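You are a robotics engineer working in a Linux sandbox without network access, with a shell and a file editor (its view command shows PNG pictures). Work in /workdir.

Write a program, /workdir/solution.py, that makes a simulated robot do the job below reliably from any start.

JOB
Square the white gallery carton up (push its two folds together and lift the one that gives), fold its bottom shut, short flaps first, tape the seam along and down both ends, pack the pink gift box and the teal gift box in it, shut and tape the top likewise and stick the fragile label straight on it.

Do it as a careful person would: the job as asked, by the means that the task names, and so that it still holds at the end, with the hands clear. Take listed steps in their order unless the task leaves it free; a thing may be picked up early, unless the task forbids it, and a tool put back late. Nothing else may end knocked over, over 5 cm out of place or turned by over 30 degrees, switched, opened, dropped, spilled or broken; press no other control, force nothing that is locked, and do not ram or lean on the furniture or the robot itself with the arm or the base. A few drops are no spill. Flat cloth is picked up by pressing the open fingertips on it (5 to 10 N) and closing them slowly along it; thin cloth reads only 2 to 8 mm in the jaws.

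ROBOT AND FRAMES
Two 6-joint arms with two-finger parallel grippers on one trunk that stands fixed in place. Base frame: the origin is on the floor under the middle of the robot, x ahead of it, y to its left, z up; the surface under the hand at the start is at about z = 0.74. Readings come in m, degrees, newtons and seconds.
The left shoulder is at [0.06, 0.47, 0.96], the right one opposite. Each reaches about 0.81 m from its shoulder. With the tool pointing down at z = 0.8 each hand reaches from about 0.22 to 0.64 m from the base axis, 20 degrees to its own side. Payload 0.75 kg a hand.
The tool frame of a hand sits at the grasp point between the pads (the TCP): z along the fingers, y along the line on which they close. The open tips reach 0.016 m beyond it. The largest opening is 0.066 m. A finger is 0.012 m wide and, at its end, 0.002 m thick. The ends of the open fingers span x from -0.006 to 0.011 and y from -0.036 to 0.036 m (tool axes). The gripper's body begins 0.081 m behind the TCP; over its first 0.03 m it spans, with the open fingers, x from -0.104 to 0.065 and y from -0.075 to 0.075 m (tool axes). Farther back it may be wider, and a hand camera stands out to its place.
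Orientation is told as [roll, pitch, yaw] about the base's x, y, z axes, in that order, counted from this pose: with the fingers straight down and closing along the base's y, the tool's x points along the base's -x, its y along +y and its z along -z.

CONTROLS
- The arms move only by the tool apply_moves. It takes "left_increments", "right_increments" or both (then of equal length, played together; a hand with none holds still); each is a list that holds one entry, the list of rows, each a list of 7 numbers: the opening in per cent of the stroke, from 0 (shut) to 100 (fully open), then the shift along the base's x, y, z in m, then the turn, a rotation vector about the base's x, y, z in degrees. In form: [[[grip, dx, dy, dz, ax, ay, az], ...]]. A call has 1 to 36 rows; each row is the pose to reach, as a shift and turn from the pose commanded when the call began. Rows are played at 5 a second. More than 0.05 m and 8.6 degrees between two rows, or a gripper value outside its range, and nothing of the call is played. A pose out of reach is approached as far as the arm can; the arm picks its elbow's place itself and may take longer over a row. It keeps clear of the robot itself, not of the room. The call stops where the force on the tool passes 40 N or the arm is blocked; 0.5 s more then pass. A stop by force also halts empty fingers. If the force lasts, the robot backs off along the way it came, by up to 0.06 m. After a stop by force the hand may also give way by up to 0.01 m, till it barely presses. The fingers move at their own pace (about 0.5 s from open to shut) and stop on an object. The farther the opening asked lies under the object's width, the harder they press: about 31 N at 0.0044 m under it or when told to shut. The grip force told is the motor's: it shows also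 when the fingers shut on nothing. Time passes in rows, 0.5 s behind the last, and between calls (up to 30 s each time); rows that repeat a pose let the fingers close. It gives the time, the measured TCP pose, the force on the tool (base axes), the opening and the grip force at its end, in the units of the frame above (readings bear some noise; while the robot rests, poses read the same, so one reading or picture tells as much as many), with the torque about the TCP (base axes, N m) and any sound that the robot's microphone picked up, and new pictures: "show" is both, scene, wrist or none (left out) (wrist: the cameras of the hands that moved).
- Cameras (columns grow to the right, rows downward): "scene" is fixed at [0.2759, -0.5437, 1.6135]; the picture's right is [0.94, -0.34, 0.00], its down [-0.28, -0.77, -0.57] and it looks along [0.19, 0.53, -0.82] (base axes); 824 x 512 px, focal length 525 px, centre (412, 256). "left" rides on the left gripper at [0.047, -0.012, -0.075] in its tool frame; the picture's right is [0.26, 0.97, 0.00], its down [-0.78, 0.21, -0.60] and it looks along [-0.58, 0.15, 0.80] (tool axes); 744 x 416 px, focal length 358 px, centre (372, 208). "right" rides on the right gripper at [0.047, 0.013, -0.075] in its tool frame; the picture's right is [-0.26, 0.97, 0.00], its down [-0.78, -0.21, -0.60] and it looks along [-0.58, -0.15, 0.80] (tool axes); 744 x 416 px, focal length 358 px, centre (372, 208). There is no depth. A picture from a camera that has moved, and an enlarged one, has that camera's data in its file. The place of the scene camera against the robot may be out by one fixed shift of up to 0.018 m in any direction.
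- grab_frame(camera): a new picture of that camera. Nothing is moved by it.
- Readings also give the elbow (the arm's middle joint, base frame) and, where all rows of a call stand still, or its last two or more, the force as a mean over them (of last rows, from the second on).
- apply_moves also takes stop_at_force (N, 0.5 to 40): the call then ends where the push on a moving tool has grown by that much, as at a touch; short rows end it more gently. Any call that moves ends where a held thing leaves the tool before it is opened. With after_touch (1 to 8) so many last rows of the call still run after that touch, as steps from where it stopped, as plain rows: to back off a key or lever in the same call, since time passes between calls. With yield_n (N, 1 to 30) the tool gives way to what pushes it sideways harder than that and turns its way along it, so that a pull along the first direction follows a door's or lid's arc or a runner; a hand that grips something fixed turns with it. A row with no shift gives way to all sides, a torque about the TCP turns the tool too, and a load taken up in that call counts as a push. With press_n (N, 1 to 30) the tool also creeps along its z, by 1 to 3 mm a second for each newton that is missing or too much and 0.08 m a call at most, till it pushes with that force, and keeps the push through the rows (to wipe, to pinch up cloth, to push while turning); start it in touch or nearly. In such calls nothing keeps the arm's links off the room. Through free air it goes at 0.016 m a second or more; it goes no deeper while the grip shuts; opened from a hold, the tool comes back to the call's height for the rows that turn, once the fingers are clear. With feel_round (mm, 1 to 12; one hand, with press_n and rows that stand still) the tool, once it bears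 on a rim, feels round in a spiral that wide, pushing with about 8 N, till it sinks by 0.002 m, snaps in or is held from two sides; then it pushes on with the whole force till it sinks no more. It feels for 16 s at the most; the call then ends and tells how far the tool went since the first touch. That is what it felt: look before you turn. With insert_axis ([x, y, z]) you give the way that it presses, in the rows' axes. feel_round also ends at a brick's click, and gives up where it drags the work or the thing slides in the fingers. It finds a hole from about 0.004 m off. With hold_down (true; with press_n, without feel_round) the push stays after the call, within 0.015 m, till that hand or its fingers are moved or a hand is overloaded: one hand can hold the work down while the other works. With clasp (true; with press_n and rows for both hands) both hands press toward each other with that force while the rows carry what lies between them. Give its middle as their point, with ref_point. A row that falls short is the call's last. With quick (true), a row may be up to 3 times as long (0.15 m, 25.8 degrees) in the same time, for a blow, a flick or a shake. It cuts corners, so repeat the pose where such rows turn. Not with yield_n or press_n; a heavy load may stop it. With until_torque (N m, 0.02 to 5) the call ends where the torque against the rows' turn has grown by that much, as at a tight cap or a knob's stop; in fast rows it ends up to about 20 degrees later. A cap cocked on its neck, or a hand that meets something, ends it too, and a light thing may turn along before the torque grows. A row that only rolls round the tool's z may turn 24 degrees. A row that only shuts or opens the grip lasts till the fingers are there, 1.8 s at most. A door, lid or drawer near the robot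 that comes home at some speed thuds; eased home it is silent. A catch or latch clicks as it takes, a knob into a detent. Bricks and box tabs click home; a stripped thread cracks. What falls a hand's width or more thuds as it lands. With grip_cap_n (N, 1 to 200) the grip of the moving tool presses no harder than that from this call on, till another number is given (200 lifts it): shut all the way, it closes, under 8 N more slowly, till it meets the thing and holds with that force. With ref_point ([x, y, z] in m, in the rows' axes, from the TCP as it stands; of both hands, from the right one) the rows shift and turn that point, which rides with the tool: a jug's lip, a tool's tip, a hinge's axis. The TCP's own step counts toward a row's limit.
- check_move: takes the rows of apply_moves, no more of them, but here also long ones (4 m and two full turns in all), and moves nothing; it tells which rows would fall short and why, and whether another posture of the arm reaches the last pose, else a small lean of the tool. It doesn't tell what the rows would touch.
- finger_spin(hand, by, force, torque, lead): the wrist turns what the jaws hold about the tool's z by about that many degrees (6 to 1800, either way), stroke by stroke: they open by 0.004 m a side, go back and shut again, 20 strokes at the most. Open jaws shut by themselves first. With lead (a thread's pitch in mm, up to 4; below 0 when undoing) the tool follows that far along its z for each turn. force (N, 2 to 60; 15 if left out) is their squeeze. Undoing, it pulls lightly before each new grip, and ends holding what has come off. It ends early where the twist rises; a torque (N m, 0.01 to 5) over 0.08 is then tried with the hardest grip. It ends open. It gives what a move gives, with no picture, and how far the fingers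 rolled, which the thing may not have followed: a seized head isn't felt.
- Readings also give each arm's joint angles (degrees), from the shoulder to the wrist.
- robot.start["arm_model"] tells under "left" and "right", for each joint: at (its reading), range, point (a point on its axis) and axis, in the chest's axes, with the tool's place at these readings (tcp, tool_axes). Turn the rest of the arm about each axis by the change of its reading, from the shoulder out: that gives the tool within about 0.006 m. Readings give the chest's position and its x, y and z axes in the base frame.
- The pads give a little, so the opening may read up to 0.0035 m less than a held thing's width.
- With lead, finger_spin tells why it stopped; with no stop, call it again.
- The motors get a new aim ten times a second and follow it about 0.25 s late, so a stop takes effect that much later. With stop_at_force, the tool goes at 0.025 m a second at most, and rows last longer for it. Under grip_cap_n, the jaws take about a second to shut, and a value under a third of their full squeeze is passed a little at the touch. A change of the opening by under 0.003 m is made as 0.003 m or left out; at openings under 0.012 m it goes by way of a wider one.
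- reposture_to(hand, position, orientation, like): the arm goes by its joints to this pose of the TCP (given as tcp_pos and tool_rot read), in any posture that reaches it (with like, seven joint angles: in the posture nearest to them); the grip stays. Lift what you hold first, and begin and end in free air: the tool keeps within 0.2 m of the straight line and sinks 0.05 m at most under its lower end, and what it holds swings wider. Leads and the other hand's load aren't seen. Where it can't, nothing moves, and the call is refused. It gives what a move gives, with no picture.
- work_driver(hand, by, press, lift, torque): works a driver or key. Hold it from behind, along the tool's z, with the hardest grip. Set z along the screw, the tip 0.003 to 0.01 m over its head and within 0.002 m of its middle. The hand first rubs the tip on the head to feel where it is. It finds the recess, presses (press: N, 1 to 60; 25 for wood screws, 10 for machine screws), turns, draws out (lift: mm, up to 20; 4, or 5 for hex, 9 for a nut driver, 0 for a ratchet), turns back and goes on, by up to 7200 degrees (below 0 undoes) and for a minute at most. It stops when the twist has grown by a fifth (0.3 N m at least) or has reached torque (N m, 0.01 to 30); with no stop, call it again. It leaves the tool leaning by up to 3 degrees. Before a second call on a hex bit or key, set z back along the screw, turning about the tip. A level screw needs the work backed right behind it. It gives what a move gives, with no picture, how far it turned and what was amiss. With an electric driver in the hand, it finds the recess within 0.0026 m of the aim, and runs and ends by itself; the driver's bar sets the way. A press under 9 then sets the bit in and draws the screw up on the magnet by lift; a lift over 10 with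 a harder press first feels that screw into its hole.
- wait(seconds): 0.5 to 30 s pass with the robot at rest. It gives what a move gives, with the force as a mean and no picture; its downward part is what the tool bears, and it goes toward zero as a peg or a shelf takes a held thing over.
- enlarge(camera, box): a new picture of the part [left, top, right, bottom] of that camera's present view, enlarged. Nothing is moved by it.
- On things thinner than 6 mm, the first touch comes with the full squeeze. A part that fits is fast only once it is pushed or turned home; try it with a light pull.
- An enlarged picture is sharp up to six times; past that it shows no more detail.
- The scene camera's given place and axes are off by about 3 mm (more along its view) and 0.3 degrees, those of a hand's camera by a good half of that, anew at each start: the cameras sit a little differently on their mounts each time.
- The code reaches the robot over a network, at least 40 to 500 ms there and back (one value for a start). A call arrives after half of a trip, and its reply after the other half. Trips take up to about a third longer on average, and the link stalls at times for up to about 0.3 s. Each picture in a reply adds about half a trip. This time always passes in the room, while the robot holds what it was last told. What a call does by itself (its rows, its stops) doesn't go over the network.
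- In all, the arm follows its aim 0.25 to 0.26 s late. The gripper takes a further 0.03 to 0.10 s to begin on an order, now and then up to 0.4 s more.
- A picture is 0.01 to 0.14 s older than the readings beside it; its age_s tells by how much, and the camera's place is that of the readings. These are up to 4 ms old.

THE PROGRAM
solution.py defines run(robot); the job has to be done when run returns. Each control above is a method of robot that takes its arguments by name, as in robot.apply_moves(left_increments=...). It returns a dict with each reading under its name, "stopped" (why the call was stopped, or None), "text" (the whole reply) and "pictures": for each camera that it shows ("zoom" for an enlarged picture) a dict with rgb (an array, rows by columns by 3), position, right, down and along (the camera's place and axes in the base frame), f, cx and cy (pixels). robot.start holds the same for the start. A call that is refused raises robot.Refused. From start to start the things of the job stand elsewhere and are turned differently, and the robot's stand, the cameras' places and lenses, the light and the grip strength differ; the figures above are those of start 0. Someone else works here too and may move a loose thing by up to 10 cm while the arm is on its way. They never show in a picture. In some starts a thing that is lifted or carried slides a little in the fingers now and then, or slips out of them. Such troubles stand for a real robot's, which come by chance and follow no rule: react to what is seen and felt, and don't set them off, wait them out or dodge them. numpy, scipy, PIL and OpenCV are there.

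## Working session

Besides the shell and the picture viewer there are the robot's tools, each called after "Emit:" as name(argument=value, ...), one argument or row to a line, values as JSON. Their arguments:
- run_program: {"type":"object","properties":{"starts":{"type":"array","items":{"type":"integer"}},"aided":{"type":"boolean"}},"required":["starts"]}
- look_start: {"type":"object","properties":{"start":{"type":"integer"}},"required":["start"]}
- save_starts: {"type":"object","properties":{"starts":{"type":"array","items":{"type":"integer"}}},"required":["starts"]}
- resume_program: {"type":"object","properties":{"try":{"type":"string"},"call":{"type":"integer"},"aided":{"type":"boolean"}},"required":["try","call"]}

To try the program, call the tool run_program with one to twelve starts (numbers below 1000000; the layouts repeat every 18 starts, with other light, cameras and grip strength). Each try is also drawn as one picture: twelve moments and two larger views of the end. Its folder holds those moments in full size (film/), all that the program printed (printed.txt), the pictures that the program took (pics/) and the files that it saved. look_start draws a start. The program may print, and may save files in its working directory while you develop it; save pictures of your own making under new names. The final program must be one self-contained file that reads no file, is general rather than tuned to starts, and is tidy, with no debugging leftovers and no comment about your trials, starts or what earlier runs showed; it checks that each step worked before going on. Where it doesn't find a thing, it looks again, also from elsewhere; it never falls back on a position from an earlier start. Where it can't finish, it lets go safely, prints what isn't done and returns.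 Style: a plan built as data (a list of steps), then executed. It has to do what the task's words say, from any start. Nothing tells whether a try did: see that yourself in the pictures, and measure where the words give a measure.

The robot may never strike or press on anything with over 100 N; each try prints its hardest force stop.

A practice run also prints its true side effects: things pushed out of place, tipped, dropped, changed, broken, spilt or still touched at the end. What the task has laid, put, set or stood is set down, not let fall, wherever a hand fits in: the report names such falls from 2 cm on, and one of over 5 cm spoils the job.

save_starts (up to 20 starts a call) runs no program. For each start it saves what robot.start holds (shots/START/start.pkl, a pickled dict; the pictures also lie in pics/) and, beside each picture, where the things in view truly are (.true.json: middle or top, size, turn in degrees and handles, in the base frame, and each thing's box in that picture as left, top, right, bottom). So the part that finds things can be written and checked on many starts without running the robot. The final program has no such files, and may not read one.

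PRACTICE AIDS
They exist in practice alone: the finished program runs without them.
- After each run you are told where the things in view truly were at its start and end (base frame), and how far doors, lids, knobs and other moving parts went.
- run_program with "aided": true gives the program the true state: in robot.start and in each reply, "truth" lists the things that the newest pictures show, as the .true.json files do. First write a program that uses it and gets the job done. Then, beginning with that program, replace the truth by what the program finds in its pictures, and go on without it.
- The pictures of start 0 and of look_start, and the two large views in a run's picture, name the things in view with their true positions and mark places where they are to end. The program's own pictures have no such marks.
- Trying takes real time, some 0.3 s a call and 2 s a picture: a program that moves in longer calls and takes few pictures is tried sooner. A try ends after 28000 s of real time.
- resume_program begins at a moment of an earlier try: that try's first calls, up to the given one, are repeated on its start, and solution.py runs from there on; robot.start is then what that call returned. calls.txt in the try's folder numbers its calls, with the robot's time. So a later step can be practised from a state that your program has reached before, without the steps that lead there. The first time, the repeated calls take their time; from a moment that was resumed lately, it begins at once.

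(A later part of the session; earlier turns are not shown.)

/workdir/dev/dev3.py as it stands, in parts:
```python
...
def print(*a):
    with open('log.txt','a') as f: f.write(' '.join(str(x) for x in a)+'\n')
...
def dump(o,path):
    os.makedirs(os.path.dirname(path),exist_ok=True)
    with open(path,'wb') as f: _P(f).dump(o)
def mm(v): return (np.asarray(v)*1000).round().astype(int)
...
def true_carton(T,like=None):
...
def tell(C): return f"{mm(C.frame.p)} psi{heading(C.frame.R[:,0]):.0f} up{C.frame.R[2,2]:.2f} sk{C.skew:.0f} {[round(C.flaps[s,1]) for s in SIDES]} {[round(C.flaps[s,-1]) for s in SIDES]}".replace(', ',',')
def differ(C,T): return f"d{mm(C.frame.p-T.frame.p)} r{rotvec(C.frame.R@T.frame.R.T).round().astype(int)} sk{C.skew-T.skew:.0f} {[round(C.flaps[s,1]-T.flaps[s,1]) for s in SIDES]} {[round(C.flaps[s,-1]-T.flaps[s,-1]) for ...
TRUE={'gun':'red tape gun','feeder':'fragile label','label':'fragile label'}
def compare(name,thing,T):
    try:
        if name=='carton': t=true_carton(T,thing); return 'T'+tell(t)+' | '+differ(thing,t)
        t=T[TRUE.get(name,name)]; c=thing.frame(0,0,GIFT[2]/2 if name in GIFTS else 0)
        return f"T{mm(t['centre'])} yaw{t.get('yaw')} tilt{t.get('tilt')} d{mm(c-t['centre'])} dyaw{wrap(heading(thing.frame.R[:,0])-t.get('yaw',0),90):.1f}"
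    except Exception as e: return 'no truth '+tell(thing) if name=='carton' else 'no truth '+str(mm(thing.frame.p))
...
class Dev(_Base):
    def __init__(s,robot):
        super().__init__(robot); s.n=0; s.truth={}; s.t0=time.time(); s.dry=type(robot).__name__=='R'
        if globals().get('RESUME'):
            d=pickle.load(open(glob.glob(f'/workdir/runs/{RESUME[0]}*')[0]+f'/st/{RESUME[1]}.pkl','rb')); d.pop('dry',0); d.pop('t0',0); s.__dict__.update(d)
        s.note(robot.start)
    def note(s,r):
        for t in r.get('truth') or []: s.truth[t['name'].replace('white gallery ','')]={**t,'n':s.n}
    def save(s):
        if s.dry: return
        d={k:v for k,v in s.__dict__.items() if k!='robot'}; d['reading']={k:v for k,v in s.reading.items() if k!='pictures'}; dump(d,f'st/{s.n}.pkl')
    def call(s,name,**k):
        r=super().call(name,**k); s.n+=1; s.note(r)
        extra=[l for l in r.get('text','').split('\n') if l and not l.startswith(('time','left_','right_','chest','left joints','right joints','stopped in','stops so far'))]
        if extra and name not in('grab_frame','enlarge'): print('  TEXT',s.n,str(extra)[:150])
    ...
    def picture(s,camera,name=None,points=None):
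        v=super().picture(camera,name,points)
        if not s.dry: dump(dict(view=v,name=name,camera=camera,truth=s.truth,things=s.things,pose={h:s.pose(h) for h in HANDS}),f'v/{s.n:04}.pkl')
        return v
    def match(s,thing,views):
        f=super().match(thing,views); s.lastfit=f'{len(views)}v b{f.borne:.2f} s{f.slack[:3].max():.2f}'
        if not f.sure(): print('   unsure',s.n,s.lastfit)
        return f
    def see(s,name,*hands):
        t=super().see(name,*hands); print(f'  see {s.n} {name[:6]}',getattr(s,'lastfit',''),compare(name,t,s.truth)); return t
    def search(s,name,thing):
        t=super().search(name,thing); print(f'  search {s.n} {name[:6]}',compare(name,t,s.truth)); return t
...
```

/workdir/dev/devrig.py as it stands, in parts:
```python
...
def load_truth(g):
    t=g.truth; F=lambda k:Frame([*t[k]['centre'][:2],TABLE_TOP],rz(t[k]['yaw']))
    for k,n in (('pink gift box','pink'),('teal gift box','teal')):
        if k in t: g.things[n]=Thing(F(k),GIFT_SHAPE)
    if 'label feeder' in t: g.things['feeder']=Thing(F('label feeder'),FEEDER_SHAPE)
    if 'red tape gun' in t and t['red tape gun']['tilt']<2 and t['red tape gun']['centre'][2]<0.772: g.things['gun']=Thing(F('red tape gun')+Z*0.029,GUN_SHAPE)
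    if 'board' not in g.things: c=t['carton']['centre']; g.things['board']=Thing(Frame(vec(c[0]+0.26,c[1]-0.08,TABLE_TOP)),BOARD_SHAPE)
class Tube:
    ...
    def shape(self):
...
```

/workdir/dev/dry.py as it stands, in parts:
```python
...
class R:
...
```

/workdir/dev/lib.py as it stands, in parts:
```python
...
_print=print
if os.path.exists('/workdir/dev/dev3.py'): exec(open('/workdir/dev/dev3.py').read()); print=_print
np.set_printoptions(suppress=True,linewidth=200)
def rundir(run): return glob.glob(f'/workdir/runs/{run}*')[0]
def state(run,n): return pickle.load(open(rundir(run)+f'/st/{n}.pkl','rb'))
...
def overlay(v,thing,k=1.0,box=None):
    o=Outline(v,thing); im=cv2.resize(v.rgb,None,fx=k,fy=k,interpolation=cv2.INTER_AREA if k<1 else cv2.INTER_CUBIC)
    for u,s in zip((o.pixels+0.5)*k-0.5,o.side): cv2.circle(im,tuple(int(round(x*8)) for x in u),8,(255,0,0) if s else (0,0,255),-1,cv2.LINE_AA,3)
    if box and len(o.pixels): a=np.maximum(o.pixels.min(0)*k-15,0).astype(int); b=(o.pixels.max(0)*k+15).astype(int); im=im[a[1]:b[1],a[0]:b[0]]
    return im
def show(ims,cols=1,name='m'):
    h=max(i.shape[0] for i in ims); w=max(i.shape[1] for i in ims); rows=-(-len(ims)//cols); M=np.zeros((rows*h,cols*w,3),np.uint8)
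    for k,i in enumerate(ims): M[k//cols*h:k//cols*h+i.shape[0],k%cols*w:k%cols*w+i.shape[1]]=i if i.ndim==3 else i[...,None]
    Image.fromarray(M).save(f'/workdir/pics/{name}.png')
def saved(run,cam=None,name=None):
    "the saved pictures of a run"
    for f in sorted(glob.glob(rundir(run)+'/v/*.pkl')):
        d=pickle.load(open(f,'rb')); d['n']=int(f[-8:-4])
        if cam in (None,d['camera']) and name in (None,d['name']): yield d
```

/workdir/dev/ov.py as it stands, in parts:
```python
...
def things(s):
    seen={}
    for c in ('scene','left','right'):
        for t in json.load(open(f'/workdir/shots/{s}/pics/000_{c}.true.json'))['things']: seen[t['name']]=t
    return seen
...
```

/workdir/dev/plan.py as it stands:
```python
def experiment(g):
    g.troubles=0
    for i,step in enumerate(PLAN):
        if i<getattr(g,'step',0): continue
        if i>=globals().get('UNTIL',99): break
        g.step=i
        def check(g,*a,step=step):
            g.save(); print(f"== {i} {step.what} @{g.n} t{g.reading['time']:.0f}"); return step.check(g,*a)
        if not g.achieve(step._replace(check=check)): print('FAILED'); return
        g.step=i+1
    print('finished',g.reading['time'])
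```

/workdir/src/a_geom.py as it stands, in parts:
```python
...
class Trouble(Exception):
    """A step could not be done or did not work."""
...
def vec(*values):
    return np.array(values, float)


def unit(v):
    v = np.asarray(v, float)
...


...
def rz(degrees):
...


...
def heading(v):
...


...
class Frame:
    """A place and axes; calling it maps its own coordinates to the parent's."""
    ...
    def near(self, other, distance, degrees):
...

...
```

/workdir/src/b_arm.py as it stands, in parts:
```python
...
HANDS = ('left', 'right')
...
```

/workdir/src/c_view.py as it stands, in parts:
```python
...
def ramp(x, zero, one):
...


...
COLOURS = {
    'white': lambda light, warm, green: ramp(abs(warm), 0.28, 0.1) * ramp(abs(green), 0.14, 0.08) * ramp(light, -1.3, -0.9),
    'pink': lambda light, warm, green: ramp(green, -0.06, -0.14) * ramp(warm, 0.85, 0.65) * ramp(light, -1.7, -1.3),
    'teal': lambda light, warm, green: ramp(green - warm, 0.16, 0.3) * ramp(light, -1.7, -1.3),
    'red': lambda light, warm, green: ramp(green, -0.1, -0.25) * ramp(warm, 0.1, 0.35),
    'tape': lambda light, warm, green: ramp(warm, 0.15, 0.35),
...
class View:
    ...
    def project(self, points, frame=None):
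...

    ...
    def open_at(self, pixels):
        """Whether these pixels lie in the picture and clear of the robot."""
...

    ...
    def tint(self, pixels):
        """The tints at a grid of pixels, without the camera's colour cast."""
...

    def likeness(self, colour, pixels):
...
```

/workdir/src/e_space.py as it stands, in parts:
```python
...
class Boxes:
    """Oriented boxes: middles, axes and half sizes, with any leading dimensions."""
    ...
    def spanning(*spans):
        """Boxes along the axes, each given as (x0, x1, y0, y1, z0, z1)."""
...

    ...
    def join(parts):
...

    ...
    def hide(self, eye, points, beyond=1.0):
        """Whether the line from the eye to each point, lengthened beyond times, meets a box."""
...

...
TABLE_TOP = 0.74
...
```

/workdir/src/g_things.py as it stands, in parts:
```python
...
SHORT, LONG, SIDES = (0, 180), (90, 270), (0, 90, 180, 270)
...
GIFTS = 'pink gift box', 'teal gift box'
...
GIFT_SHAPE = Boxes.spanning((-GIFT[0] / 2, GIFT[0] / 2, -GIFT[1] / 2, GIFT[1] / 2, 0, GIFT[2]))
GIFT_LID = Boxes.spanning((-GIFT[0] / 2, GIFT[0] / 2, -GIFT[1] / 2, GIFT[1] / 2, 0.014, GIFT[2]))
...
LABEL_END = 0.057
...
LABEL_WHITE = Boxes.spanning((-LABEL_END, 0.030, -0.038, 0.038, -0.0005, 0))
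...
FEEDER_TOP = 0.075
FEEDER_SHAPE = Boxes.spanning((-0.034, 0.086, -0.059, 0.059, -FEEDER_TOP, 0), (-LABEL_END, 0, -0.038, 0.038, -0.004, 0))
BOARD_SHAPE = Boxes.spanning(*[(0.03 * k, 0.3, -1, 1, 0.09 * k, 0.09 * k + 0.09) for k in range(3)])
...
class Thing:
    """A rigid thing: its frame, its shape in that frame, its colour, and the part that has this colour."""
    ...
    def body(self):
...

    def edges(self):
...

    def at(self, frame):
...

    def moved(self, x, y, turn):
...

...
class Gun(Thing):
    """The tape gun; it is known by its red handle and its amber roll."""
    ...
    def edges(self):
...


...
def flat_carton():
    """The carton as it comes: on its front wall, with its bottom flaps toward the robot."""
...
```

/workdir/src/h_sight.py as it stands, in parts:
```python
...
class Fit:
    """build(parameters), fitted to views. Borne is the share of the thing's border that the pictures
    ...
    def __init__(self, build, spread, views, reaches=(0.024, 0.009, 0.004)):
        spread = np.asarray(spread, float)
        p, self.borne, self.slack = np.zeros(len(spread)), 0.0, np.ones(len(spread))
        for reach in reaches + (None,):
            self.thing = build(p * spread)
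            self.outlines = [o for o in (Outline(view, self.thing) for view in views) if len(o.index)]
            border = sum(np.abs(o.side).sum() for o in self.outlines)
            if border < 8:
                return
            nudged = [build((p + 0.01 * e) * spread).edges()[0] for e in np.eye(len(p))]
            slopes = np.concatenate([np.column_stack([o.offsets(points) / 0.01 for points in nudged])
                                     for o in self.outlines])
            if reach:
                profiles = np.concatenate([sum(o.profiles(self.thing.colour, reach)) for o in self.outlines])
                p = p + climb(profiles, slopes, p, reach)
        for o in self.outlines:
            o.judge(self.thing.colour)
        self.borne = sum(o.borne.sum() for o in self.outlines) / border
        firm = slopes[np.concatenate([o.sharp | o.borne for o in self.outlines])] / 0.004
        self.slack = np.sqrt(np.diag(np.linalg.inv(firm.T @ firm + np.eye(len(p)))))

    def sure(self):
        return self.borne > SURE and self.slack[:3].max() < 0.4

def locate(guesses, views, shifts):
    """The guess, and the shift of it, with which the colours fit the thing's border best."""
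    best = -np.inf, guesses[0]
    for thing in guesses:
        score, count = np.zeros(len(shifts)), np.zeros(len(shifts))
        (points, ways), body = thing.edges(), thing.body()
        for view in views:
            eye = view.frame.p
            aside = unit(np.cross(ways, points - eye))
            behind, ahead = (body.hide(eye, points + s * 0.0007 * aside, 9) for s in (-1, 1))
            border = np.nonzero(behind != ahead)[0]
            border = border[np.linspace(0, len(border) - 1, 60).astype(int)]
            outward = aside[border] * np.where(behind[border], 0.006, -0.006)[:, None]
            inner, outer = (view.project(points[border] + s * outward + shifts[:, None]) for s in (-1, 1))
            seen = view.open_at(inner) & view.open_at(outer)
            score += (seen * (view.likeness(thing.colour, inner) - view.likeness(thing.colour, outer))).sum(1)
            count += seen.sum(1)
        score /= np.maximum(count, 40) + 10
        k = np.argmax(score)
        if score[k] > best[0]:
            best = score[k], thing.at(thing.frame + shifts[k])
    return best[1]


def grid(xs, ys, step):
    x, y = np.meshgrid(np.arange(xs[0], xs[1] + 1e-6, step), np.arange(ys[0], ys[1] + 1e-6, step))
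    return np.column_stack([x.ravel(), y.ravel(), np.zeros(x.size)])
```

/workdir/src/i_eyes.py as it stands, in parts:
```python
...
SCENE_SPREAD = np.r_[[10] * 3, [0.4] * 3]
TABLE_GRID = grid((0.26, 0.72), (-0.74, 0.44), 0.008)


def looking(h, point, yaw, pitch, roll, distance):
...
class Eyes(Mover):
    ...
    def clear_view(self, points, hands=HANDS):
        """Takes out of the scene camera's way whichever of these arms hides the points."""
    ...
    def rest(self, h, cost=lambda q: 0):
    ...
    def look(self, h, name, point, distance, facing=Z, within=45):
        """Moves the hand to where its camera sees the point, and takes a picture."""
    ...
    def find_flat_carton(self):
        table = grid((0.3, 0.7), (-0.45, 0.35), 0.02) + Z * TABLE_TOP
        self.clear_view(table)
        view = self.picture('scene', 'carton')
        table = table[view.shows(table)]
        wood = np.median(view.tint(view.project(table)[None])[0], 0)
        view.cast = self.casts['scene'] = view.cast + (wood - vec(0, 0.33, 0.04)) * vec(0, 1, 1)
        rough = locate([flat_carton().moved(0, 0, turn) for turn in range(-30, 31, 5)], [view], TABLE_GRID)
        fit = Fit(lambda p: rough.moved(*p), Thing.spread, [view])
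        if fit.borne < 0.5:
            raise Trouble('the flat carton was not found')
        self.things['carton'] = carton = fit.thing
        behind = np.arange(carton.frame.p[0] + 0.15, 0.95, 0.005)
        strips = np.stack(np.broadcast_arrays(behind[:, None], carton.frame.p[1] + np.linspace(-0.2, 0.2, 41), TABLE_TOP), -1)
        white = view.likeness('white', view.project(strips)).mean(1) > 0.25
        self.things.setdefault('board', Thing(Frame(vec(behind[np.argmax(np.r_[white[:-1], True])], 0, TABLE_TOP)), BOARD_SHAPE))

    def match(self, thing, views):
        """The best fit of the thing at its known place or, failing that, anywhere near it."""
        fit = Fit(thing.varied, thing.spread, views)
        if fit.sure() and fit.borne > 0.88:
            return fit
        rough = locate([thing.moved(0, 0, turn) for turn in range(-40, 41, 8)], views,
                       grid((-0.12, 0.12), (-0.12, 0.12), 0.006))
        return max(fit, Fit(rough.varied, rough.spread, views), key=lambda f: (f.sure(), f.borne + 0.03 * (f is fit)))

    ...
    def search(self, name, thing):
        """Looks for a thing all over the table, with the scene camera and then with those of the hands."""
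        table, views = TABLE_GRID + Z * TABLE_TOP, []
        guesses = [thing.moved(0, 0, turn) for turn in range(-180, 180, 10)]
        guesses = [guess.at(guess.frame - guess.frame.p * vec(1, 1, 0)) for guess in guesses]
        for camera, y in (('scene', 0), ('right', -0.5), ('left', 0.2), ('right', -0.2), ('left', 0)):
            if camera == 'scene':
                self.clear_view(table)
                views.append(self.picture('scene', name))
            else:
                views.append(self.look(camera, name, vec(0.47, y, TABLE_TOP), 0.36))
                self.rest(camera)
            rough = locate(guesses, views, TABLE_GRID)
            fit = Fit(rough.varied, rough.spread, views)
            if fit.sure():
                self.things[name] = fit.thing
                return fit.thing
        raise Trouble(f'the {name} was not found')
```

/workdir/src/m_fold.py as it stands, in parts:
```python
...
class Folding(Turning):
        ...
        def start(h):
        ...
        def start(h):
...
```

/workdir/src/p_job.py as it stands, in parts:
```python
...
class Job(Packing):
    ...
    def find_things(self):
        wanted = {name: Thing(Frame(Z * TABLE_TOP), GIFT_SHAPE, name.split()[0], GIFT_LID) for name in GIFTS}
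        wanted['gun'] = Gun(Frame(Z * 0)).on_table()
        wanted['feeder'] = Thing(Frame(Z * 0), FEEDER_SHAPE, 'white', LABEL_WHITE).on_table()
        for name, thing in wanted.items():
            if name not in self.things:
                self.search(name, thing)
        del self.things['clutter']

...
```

```bash
cd /workdir; cat > dev/t.py <<'E'
exec(open('/workdir/dev/lib.py').read())
ims=[]
for run,name in (('078_start6','gun'),('078_start2','feeder')):
    D=list(saved(run,name=name)); T=D[-1]['truth']
    t=T[TRUE[name]]
    th=Gun(Frame(t['centre'],rz(t['yaw']))) if name=='gun' else Thing(Frame(t['centre'],rz(t['yaw']+90)),FEEDER_SHAPE,'white',LABEL_WHITE)
    for d in D:
        v=d['view']; t0=time.time(); f=Fit(th.varied,th.spread,[v]); print(run,d['n'],d['camera'],round(f.borne,2),f.slack.round(2),round(time.time()-t0,2))
        ims.append(overlay(v,th,0.5))
    guesses=[th.moved(0,0,turn) for turn in range(-180,180,10)]; guesses=[g.at(g.frame-g.frame.p*vec(1,1,0)) for g in guesses]
    for k in (1,2,3):
        t0=time.time(); r=locate(guesses,[d['view'] for d in D[:k]],TABLE_GRID); print(k,mm(r.frame.p),heading(r.frame.R[:,0]),time.time()-t0)
show(ims,3)
E
python3 dev/t.py
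```

```text
078_start6 63 scene 0.0 [1. 1. 1.] 0.0
078_start6 66 right 0.85 [0.07 0.05 0.08] 0.06
078_start6 70 left 0.0 [1. 1. 1.] 0.0
078_start6 74 right 1.0 [0.13 0.23 0.33] 0.03
078_start6 78 left 0.8 [0.17 0.22 0.73] 0.02
1 [380 308 769] 90.0 3.752426862716675
2 [ 508 -420  769] -40.0 7.396082639694214
3 [ 508 -420  769] -40.0 11.184741497039795
078_start2 77 scene 0.4 [0.06 0.06 0.24] 0.04
078_start2 80 right 0.0 [1. 1. 1.] 0.0
078_start2 84 left 0.51 [0.1  0.09 0.36] 0.03
078_start2 88 right 0.0 [1. 1. 1.] 0.0
078_start2 92 left 0.0 [1. 1. 1.] 0.0
1 [540  -4 815] 179.0 3.74204421043396
2 [540  -4 815] 179.0 7.315373182296753
3 [ 348 -636  815] 89.0 11.05137014389038
```

View /workdir/pics/m.png

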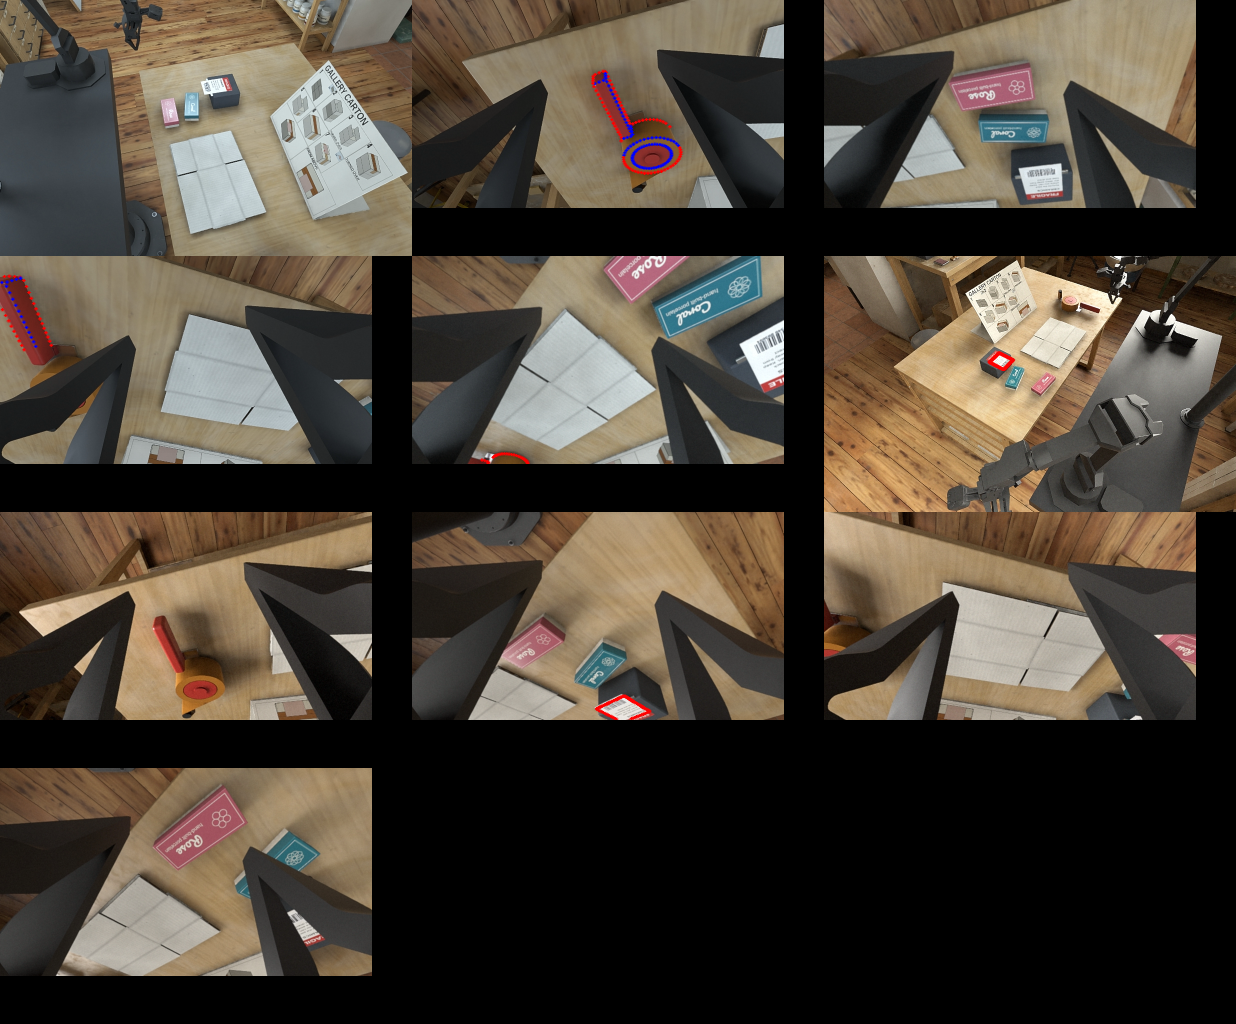

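```bash
cd /workdir; cat > dev/t.py <<'E'
exec(open('/workdir/dev/lib.py').read())
COLOURS['grey']=lambda light,warm,green: ramp(warm,0.25,0.1)*ramp(abs(green),0.14,0.08)
def like(v,c): return (COLOURS[c](*np.moveaxis(v.tints-v.cast,-1,0))*255).astype(np.uint8)
ims=[]
for run,n,c in (('078_start6',66,'glowing'),('078_start6',70,'grey'),('078_start2',84,'grey')):
    v=[d for d in saved(run) if d['n']==n][0]['view']; print(v.cast)
    ims+=[v.rgb[100:,150:650],like(v,c)[100:,150:650]]
show(ims,2)
E
python3 dev/t.py
```

```text
[ 0.         -0.0689222   0.01944014]
[ 0.         -0.04116331  0.02205255]
[0.         0.09104688 0.01686056]
```

View /workdir/pics/m.png

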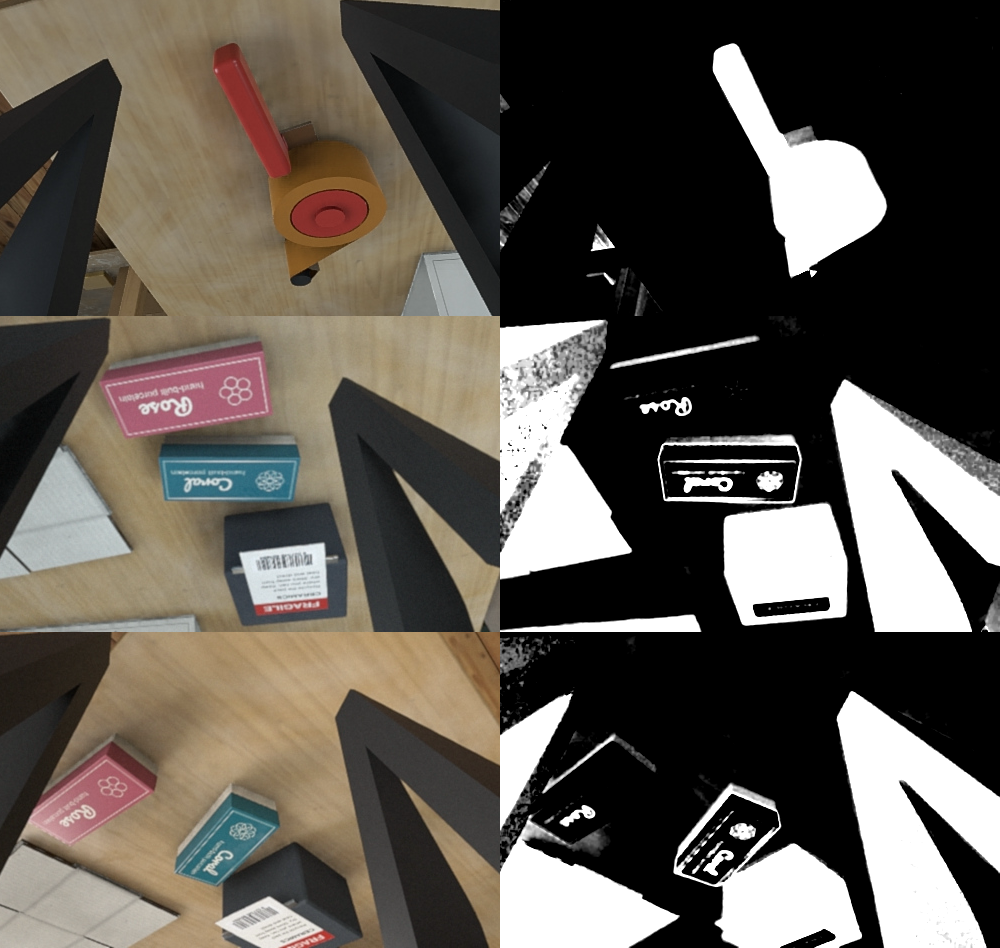

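```bash
cd /workdir; python3 - <<'E'
import re
s=open('src/h_sight.py').read()
a=s.index('def locate('); b=s.index('def grid(')
s=s[:a]+'''def border_contrast(thing, views, shifts):
    """For each shift of the thing, how well its colour ends at its border, from -1 to 1."""
    score, count = np.zeros(len(shifts)), np.zeros(len(shifts))
    (points, ways), body = thing.edges(), thing.body()
    some = np.linspace(0, len(points) - 1, min(len(points), 240)).astype(int)
    points, ways = points[some], ways[some]
    tiles = np.round(shifts / 0.12) @ vec(1, 100, 0)
    for view in views:
        for tile in np.unique(tiles):
            here = tiles == tile
            eye = view.frame.p - shifts[here].mean(0)
            aside = unit(np.cross(ways, points - eye))
            behind, ahead = (body.hide(eye, points + s * 0.0007 * aside, 9) for s in (-1, 1))
            border = behind != ahead
            outward = aside[border] * np.where(behind[border], 0.007, -0.007)[:, None]
            inner, outer = (view.project(points[border] + s * outward + shifts[here, None]) for s in (-1, 1))
            seen = view.open_at(inner) & view.open_at(outer)
            contrast = view.likeness(thing.colour, inner) - view.likeness(thing.colour, outer)
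            score[here] += (seen * contrast).mean(1)
            count[here] += seen.mean(1)
    return score / (np.maximum(count, 0.6) + 0.2)


def locate(guesses, views, shifts, most=5):
    """The likeliest shifted guesses, no two of them alike."""
    found = []
    for thing in guesses:
        middles = thing.body().middle
        pixels = [view.project(middles[::len(middles) // 3 + 1] + shifts[:, None]) for view in views]
        likely = shifts[np.max([view.open_at(p) * view.likeness(thing.colour, p)
                                for view, p in zip(views, pixels)], axis=(0, 2)) > 0.5]
        if len(likely):
            scores = border_contrast(thing, views, likely)
            found.append((scores.max(), thing.at(thing.frame + likely[np.argmax(scores)])))
    best = []
    for _, thing in sorted(found, key=lambda f: -f[0]):
        if not any(np.abs(thing.edges()[0] - better.edges()[0]).max() < 0.025 for better in best):
            best.append(thing)
        if len(best) == most:
            break
    return best


def best_fit(things, views):
    return max((Fit(thing.varied, thing.spread, views) for thing in things), key=lambda fit: fit.merit, default=None)


'''+s[b:]
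s=s.replace('''        p, self.borne, self.slack = np.zeros(len(spread)), 0.0, np.ones(len(spread))''','''        p, self.borne, self.merit, self.slack = np.zeros(len(spread)), 0.0, 0.0, np.ones(len(spread))''')
s=s.replace('''        self.slack = np.sqrt(np.diag(np.linalg.inv(firm.T @ firm + np.eye(len(p)))))
''','''        self.slack = np.sqrt(np.diag(np.linalg.inv(firm.T @ firm + np.eye(len(p)))))
        self.merit = self.sure() + self.borne + len(firm) / (len(slopes) + 20)
''')
open('src/h_sight.py','w').write(s)
s=open('src/c_view.py').read()
s=s.replace("""    'pink':""","""    'grey': lambda light, warm, green: ramp(warm, 0.25, 0.1) * ramp(abs(green), 0.14, 0.08),
    'pink':""")
open('src/c_view.py','w').write(s)
s=open('src/g_things.py').read()
s=s.replace("""FEEDER_SHAPE = Boxes.spanning((-0.034, 0.086, -0.059, 0.059, -FEEDER_TOP, 0), (-LABEL_END, 0, -0.038, 0.038, -0.004, 0))""","""FEEDER_SHAPE = Boxes.join([Boxes.spanning((-0.034, 0.086, -0.059, 0.059, -FEEDER_TOP, -0.0005)), LABEL_WHITE])""")
open('src/g_things.py','w').write(s)
E
cat > dev/t.py <<'E'
exec(open('/workdir/dev/lib.py').read())
ims=[]
for run,name,src in (('078_start6','gun','gun'),('078_start6','feeder','gun'),('078_start2','feeder','feeder'),('078_start6','teal gift box','teal gift box')):
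    D=list(saved(run,name=src)); T=D[-1]['truth']
    t=T[TRUE.get(name,name)]
    th=Gun(Frame(t['centre'],rz(t['yaw']))) if name=='gun' else Thing(Frame(t['centre'],rz(t['yaw']+90)),FEEDER_SHAPE,'grey') if name=='feeder' else Thing(Frame(vec(*t['centre'][:2],.74),rz(t['yaw'])),GIFT_SHAPE,'teal',GIFT_LID)
    for d in D:
        v=d['view']; t0=time.time(); f=Fit(th.varied,th.spread,[v])
        if f.borne: 
            print(run,d['n'],d['camera'],round(f.borne,2),f.slack.round(2),round(f.merit,2),compare(name,f.thing,T))
            if name!='gun': ims.append(overlay(v,th,2 if d['camera']!='scene' else 4,1))
    guesses=[th.moved(0,0,turn) for turn in range(-180,180,10)]; guesses=[g.at(g.frame-g.frame.p*vec(1,1,0)) for g in guesses]
    for k in (1,2,3):
        V=[d['view'] for d in D[:k]]
        t0=time.time(); r=locate(guesses,V,TABLE_GRID); f=best_fit(r,V); print(' ',k,[(*mm(x.frame.p[:2]).tolist(),round(heading(x.frame.R[:,0]))) for x in r],round(time.time()-t0,1),f and (round(f.merit,2),compare(name,f.thing,T)))
show(ims,3)
E
python3 dev/t.py
```

```text
078_start6 66 right 0.85 [0.07 0.05 0.08] 2.75 T[ 503 -453  769] yaw10.0 tilt0 d[1 0 0] dyaw-0.3
078_start6 74 right 1.0 [0.13 0.23 0.33] 2.69 T[ 503 -453  769] yaw10.0 tilt0 d[0 0 0] dyaw0.5
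078_start6 78 left 0.8 [0.17 0.22 0.73] 1.36 T[ 503 -453  769] yaw10.0 tilt0 d[ 0 -2  0] dyaw0.3
  1 [(636, 420, 90), (668, 188, -90), (644, 188, -100), (652, 420, 80), (612, 412, 100)] 0.8 (np.float64(0.65), 'T[ 503 -453  769] yaw10.0 tilt0 d[135 874   0] dyaw-12.7')
  2 [(500, -452, 10), (572, -444, 150), (580, -452, 140), (572, -444, 160), (508, -428, -30)] 3.2 (np.float64(2.75), 'T[ 503 -453  769] yaw10.0 tilt0 d[1 0 0] dyaw-0.4')
  3 [(500, -452, 10), (572, -444, 150), (580, -452, 140), (572, -444, 160), (508, -428, -30)] 5.1 (np.float64(2.75), 'T[ 503 -453  769] yaw10.0 tilt0 d[1 0 0] dyaw-0.4')
078_start6 63 scene 0.84 [0.04 0.05 0.13] 2.61 T[585 260 815] yaw-93.0 tilt0 d[-3 -2  0] dyaw-1.0
078_start6 70 left 0.82 [0.08 0.03 0.15] 2.61 T[585 260 815] yaw-93.0 tilt0 d[10 -1  0] dyaw-0.7
078_start6 78 left 1.0 [0.11 1.   0.44] 1.57 T[585 260 815] yaw-93.0 tilt0 d[10 -3  0] dyaw-0.4
  1 [(588, 260, -3), (612, 236, 87), (612, 228, 107), (604, 284, -83), (628, 260, -173)] 2.1 (np.float64(2.61), 'T[585 260 815] yaw-93.0 tilt0 d[-3 -2  0] dyaw-1.0')
  2 [(588, 260, -3), (612, 236, 87), (612, 228, 107), (604, 284, -83), (628, 260, -173)] 4.4 (np.float64(2.61), 'T[585 260 815] yaw-93.0 tilt0 d[-3 -2  0] dyaw-1.0')
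  3 [(588, 260, -3), (612, 228, 87), (612, 284, -93), (644, 252, 177), (588, 260, 17)] 7.5 (np.float64(2.55), 'T[585 260 815] yaw-93.0 tilt0 d[-3 -1  0] dyaw-0.5')
078_start2 77 scene 0.71 [0.05 0.04 0.12] 2.49 T[647 140 815] yaw-91.0 tilt0 d[-6 -5  0] dyaw-1.0
078_start2 84 left 0.7 [0.08 0.05 0.16] 1.46 T[647 140 815] yaw-91.0 tilt0 d[ 5 -2  0] dyaw-2.2
078_start2 88 right 0.82 [0.21 0.11 0.33] 2.46 T[647 140 815] yaw-91.0 tilt0 d[ 9 -2  0] dyaw-1.1
078_start2 92 left 1.0 [0.55 0.28 0.93] 1.35 T[647 140 815] yaw-91.0 tilt0 d[ 1 -6  0] dyaw0.6
  1 [(676, 156, -91), (644, 132, -1), (700, 132, 179), (676, 156, -111), (676, 108, 99)] 3.2 (np.float64(2.48), 'T[647 140 815] yaw-91.0 tilt0 d[-6 -5  0] dyaw-1.1')
  2 [(676, 156, -91), (644, 132, -1), (700, 132, 179), (676, 156, -111), (676, 108, 99)] 6.2 (np.float64(2.48), 'T[647 140 815] yaw-91.0 tilt0 d[-6 -5  0] dyaw-1.1')
  3 [(652, 132, -1), (676, 156, -91), (700, 132, 179), (676, 108, 89), (676, 156, -111)] 10.1 (np.float64(1.46), 'T[647 140 815] yaw-91.0 tilt0 d[-6 -2  0] dyaw-2.7')
078_start6 54 scene 0.7 [0.05 0.09 0.14] 1.56 T[473 229 757] yaw-105.0 tilt0 d[-1  0  0] dyaw1.0
078_start6 61 left 0.85 [0.06 0.07 0.23] 2.7 T[473 229 757] yaw-105.0 tilt0 d[ 1 -1  0] dyaw-0.0
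  1 [(476, 244, 75), (476, 244, -105), (460, 228, -125), (460, 228, 55), (484, 220, -85)] 0.3 (np.float64(1.56), 'T[473 229 757] yaw-105.0 tilt0 d[0 0 0] dyaw1.0')
  2 [(476, 244, 75), (476, 244, -105), (460, 228, -125), (460, 228, 55), (484, 220, -85)] 0.4 (np.float64(1.56), 'T[473 229 757] yaw-105.0 tilt0 d[0 0 0] dyaw1.0')
  3 [(468, 228, 75), (468, 228, -105), (476, 228, 95), (476, 228, -85), (516, 260, 175)] 0.7 (np.float64(2.68), 'T[473 229 757] yaw-105.0 tilt0 d[ 1 -1  0] dyaw-0.1')
```

View /workdir/pics/m.png

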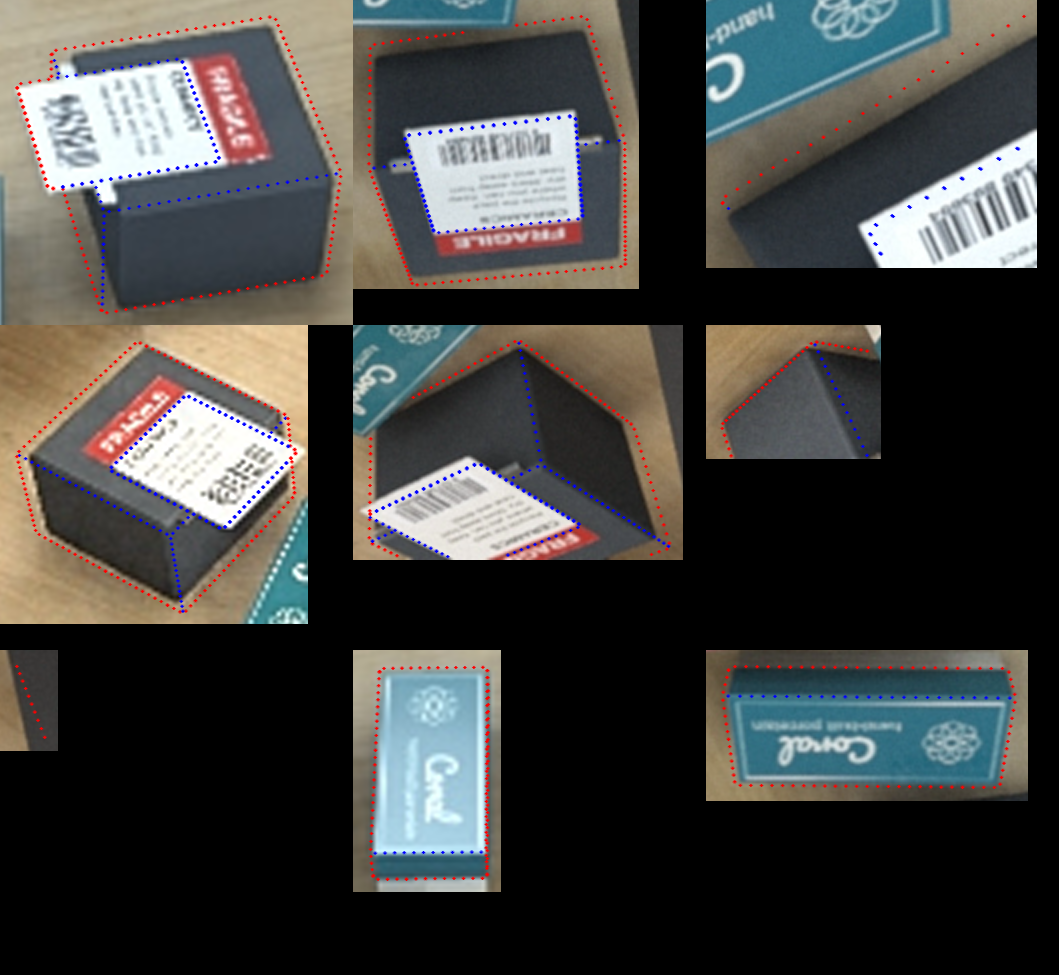

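```bash
cd /workdir; cat > dev/t.py <<'E'
exec(open('/workdir/dev/lib.py').read())
from scipy.optimize import minimize
S=[]
for run in ('078_start6','078_start2','077_start1','077_start5'):
    D=list(saved(run)); T=D[-1]['truth']
    t=T['fragile label']; F=Frame(t['centre'],rz(t['yaw']+90))
    for d in D:
        v=d['view']
        if d['name']=='carton' or not hasattr(v,'arms'): continue
        for n in GIFTS+('label feeder',):
            t=T[n]; P=Frame(t['centre'],rz(t['yaw']))(grid((-.04,.04),(-.02,.02),.005)+Z*(0.017 if n in GIFTS else 0.037)); 
            if n=='label feeder': P=F(grid((.065,.08),(-.04,.04),.005))
            px=v.project(P)
            if v.open_at(px).mean()>.9 and d['camera']=='scene': print(run,d['n'],n[:5],np.median(v.tint(px[None])[0],0).round(2),end=' | ')
        px=v.project(F.p[None])
        if v.open_at(px).all(): S.append((v,F)); print()
def build(F,p): return Thing(F+vec(p[0],p[1],0),Boxes.join([Boxes.spanning((-0.024+p[2],0.086+p[3],-0.055-p[4],0.055+p[4],-0.075,-0.002+p[5])),LABEL_WHITE]),'grey')
class Th(Thing):
    def edges(s):
        pts,w=s.b0.edges(0.005); return None
for v,F in S:
    th=build(F,np.zeros(6)); P0,W0=th.shape.edges(0.005); nb=len(Boxes.spanning((-0.024,0.086,-0.055,0.055,-0.075,-0.002)).edges(0.005)[0])
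    def b(p):
        t=build(F,p); P=P0.copy(); P[:nb,0]+=np.interp(P0[:nb,0],[-0.024,0.086],p[2:4]); P[:nb,1]*=1+p[4]/0.055; P[:nb,2]+=np.interp(P0[:nb,2],[-0.075,-0.002],[0,p[5]]); t.edges=lambda:(t.frame(P),W0@F.R.T); return t
    f=Fit(b,[0.005]*6,[v],(0.009,0.004,0.003)); bx=f.thing.shape
    print(round(f.borne,2),f.slack.round(1),mm(f.thing.frame.p-F.p),mm(bx.middle[0]-bx.half[0]),mm(bx.middle[0]+bx.half[0]))
E
python3 dev/t.py | grep -v '^$'
```

```text
078_start6 53 pink  [ 0.05  0.11 -0.13] | 078_start6 53 teal  [-0.04 -0.24  0.05] | 078_start6 53 label [-0.79 -0.15 -0.01] | 
078_start6 54 pink  [ 0.05  0.11 -0.13] | 078_start6 54 teal  [-0.04 -0.24  0.05] | 078_start6 54 label [-0.79 -0.15 -0.01] | 
078_start6 63 pink  [ 0.05  0.11 -0.13] | 078_start6 63 teal  [-0.04 -0.24  0.05] | 078_start6 63 label [-0.79 -0.15 -0.01] | 
078_start2 61 pink  [-0.16  0.31 -0.29] | 078_start2 61 teal  [-0.38 -0.59  0.19] | 078_start2 61 label [-0.6  -0.07 -0.01] | 
078_start2 62 pink  [-0.17  0.31 -0.3 ] | 078_start2 62 teal  [-0.38 -0.59  0.18] | 078_start2 62 label [-0.59 -0.06 -0.01] | 
078_start2 63 pink  [-0.18  0.32 -0.3 ] | 078_start2 63 teal  [-0.38 -0.59  0.19] | 078_start2 63 label [-0.59 -0.06 -0.01] | 
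078_start2 77 pink  [-0.16  0.32 -0.29] | 078_start2 77 teal  [-0.39 -0.59  0.19] | 078_start2 77 label [-0.59 -0.06 -0.01] | 
0.97 [0.1 0.1 0.2 0.2 0.1 0.2] [-2 -2  0] [-24 -59 -75] [84 59 -3]
0.97 [0.1 0.1 0.2 0.2 0.1 0.2] [-2 -2  0] [-24 -59 -75] [84 59 -3]
1.0 [0.2 0.1 0.3 0.6 0.1 0.3] [-5  0  0] [-19 -58 -75] [87 58 -4]
0.97 [0.1 0.1 0.2 0.2 0.1 0.2] [-2 -2  0] [-24 -59 -75] [84 59 -3]
1.0 [0.2 0.1 0.3 0.6 0.1 0.3] [-4  0  0] [-19 -58 -75] [87 58 -4]
0.99 [0.1 0.1 0.2 0.2 0.1 0.2] [-2 -4  0] [-25 -57 -75] [81 57 -1]
0.99 [0.1 0.1 0.2 0.2 0.1 0.2] [-2 -4  0] [-25 -57 -75] [81 57 -1]
1.0 [0.1 0.1 0.2 0.2 0.1 0.2] [-2 -4  0] [-25 -57 -75] [81 57 -1]
0.94 [0.2 0.1 0.3 0.5 0.1 0.2] [-9 -1  0] [-20 -57 -75] [85 57 -2]
1.0 [0.1 0.1 0.2 0.2 0.1 0.2] [-2 -4  0] [-25 -57 -75] [81 57 -1]
0.93 [0.2 0.1 0.3 0.5 0.1 0.2] [-8 -1  0] [-20 -57 -75] [84 57 -2]
```

```bash
cd /workdir; python3 - <<'E'
s=open('src/g_things.py').read()
s=s.replace("(-0.034, 0.086, -0.059, 0.059, -FEEDER_TOP, -0.0005)","(-0.022, 0.085, -0.058, 0.058, -FEEDER_TOP, -0.002)")
open('src/g_things.py','w').write(s)
s=open('src/c_view.py').read()
s=s.replace("ramp(green, -0.06, -0.14) * ramp(warm, 0.85","ramp(green, -0.05, -0.11) * ramp(warm, 0.85").replace("ramp(green - warm, 0.16, 0.3)","ramp(green - warm, 0.13, 0.24)")
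open('src/c_view.py','w').write(s)
s=open('src/p_job.py').read()
s=s.replace("FEEDER_SHAPE, 'white', LABEL_WHITE)","FEEDER_SHAPE, 'grey')")
open('src/p_job.py','w').write(s)
s=open('src/i_eyes.py').read()
s=s.replace('''        rough = locate([flat_carton().moved(0, 0, turn) for turn in range(-30, 31, 5)], [view], TABLE_GRID)
        fit = Fit(lambda p: rough.moved(*p), Thing.spread, [view])
        if fit.borne < 0.5:
''','''        guesses = locate([flat_carton().moved(0, 0, turn) for turn in range(-30, 31, 6)], [view], TABLE_GRID, 2)
        fit = max((Fit(lambda p: guess.moved(*p), Thing.spread, [view]) for guess in guesses),
                  key=lambda fit: fit.merit, default=None)
        if fit is None or fit.borne < 0.5:
''')
a=s.index("        rough = locate([thing.moved(0, 0, turn) for turn in range(-40"); b=s.index("    def see(")
s=s[:a]+'''        guesses = locate([thing.moved(0, 0, turn) for turn in range(-40, 41, 8)], views, NEARBY, 3)
        return max([fit, best_fit(guesses, views) or fit], key=lambda f: f.merit + 0.05 * (f is fit))

'''+s[b:]
s=s.replace('''TABLE_GRID = grid((0.26, 0.72), (-0.74, 0.44), 0.008)
''','''TABLE_GRID = grid((0.26, 0.72), (-0.74, 0.44), 0.008)
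NEARBY = grid((-0.12, 0.12), (-0.12, 0.12), 0.008)
''')
a=s.index("        table, views = TABLE_GRID"); 
s=s[:a]+'''        table = TABLE_GRID + Z * TABLE_TOP
        guesses = [thing.moved(0, 0, turn) for turn in range(-180, 180, 10)]
        guesses = [guess.at(guess.frame - guess.frame.p * vec(1, 1, 0)) for guess in guesses]
        for camera, y in (('scene', 0), ('right', -0.5), ('left', 0.2), ('right', -0.2), ('left', 0)):
            if camera == 'scene':
                self.clear_view(table)
                view = self.picture('scene', name, table)
            else:
                view = self.look(camera, name, vec(0.47, y, TABLE_TOP), 0.36)
                self.rest(camera)
            fit = best_fit(locate(guesses, [view], TABLE_GRID), [view])
            if fit and fit.sure():
                self.things[name] = fit.thing
                return fit.thing
        raise Trouble(f'the {name} was not found')
'''
open('src/i_eyes.py','w').write(s)

s=open('dev/dev3.py').read()
a=s.index("        if globals().get('RESUME'):"); b=s.index("        s.note(robot.start)")
s=s[:a]+'''        if not s.dry and robot.start['time']>1:
            best=(9e9,)
            for f in sorted(glob.glob('/workdir/runs/*/st/index.txt'))[::-1]:
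                for l in open(f):
                    x=np.array(l.split(),float); best=min(best,(round(np.abs(x[1:]-s.key()).sum(),4),-int(f.split('/')[3][:3]),f[:-9]+f'{int(x[0])}.pkl'))
            print('resumed',best); d=pickle.load(open(best[2],'rb')); [d.pop(k,0) for k in('dry','t0')]; s.__dict__.update(d)
'''+s[b:]
s=s.replace("""dump(d,f'st/{s.n}.pkl')""","""dump(d,f'st/{s.n}.pkl')
        open('st/index.txt','a').write(' '.join(map(str,[s.n,*s.key()]))+'\\n')
    def key(s): return np.r_[s.reading['time']/100,s.reading['left_tcp_pos'],s.reading['right_tcp_pos']]""")
s=s.replace("""        t=super().see(name,*hands); print(f'  see {s.n} {name[:6]}',getattr(s,'lastfit',''),compare(name,t,s.truth)); return t
""","""        if name=='carton' and globals().get('CHEAT'):
            pts=s.things[name].edges()[0]; s.clear_view(pts,[h for h in HANDS if h not in hands])
            t=s.match(s.things[name],[s.picture(c,name,pts) for c in('scene',*hands)]).thing; T=true_carton(s.truth,t); T=T.at(T.frame+s.gauge)
            bad=not t.frame.near(T.frame,0.004,2.5) or abs(t.skew-T.skew)>3 or max(abs(t.flaps[x,1]-T.flaps[x,1]) for x in SIDES)>6
            print(f'  see {s.n}',s.lastfit,'CHEAT' if bad else '','T'+tell(T),'|',differ(t,T)); s.things[name]=T if bad else t; return s.things[name]
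        t=super().see(name,*hands); print(f'  see {s.n} {name[:6]}',getattr(s,'lastfit',''),compare(name,t,s.truth)); return t
    def find_things(s):
        c=s.things['carton']; s.gauge=(c.frame.p-true_carton(s.truth).frame.p)*vec(1,1,0) if s.truth else 0*Z; print('gauge',mm(s.gauge)); super().find_things()
""")
open('dev/dev3.py','w').write(s)
s=open('dev/plan.py').read()
s=s.replace("return step.check(g,*a)","return getattr(g,step.check.__name__)(*a)").replace("step._replace(check=check)","step._replace(check=check,act=getattr(Dev,step.act.__name__))")
open('dev/plan.py','w').write(s)
s=open('dev/dry.py').read()
s=s.replace("FEEDER_SHAPE,'white',LABEL_WHITE)","FEEDER_SHAPE,'grey')")
open('dev/dry.py','w').write(s)
E
python3 - <<'E'
exec(open('/workdir/dev/lib.py').read())
for r,n in (('078_start6',51),('078_start2',59)):
    d=state(r,n); R=d['reading']; open(rundir(r)+'/st/index.txt','w').write(' '.join(map(str,[n,R['time']/100,*R['left_tcp_pos'],*R['right_tcp_pos']]))+'\n')
E
dev/mk dev/plan.py UNTIL=6 CHEAT=1; sed -n '50,53p' runs/078_start6/calls.txt | cut -c1-150
```

```text
built
50 145.6 s apply_moves
51 145.8 s enlarge
52 149.0 s apply_moves
53 149.2 s grab_frame
```

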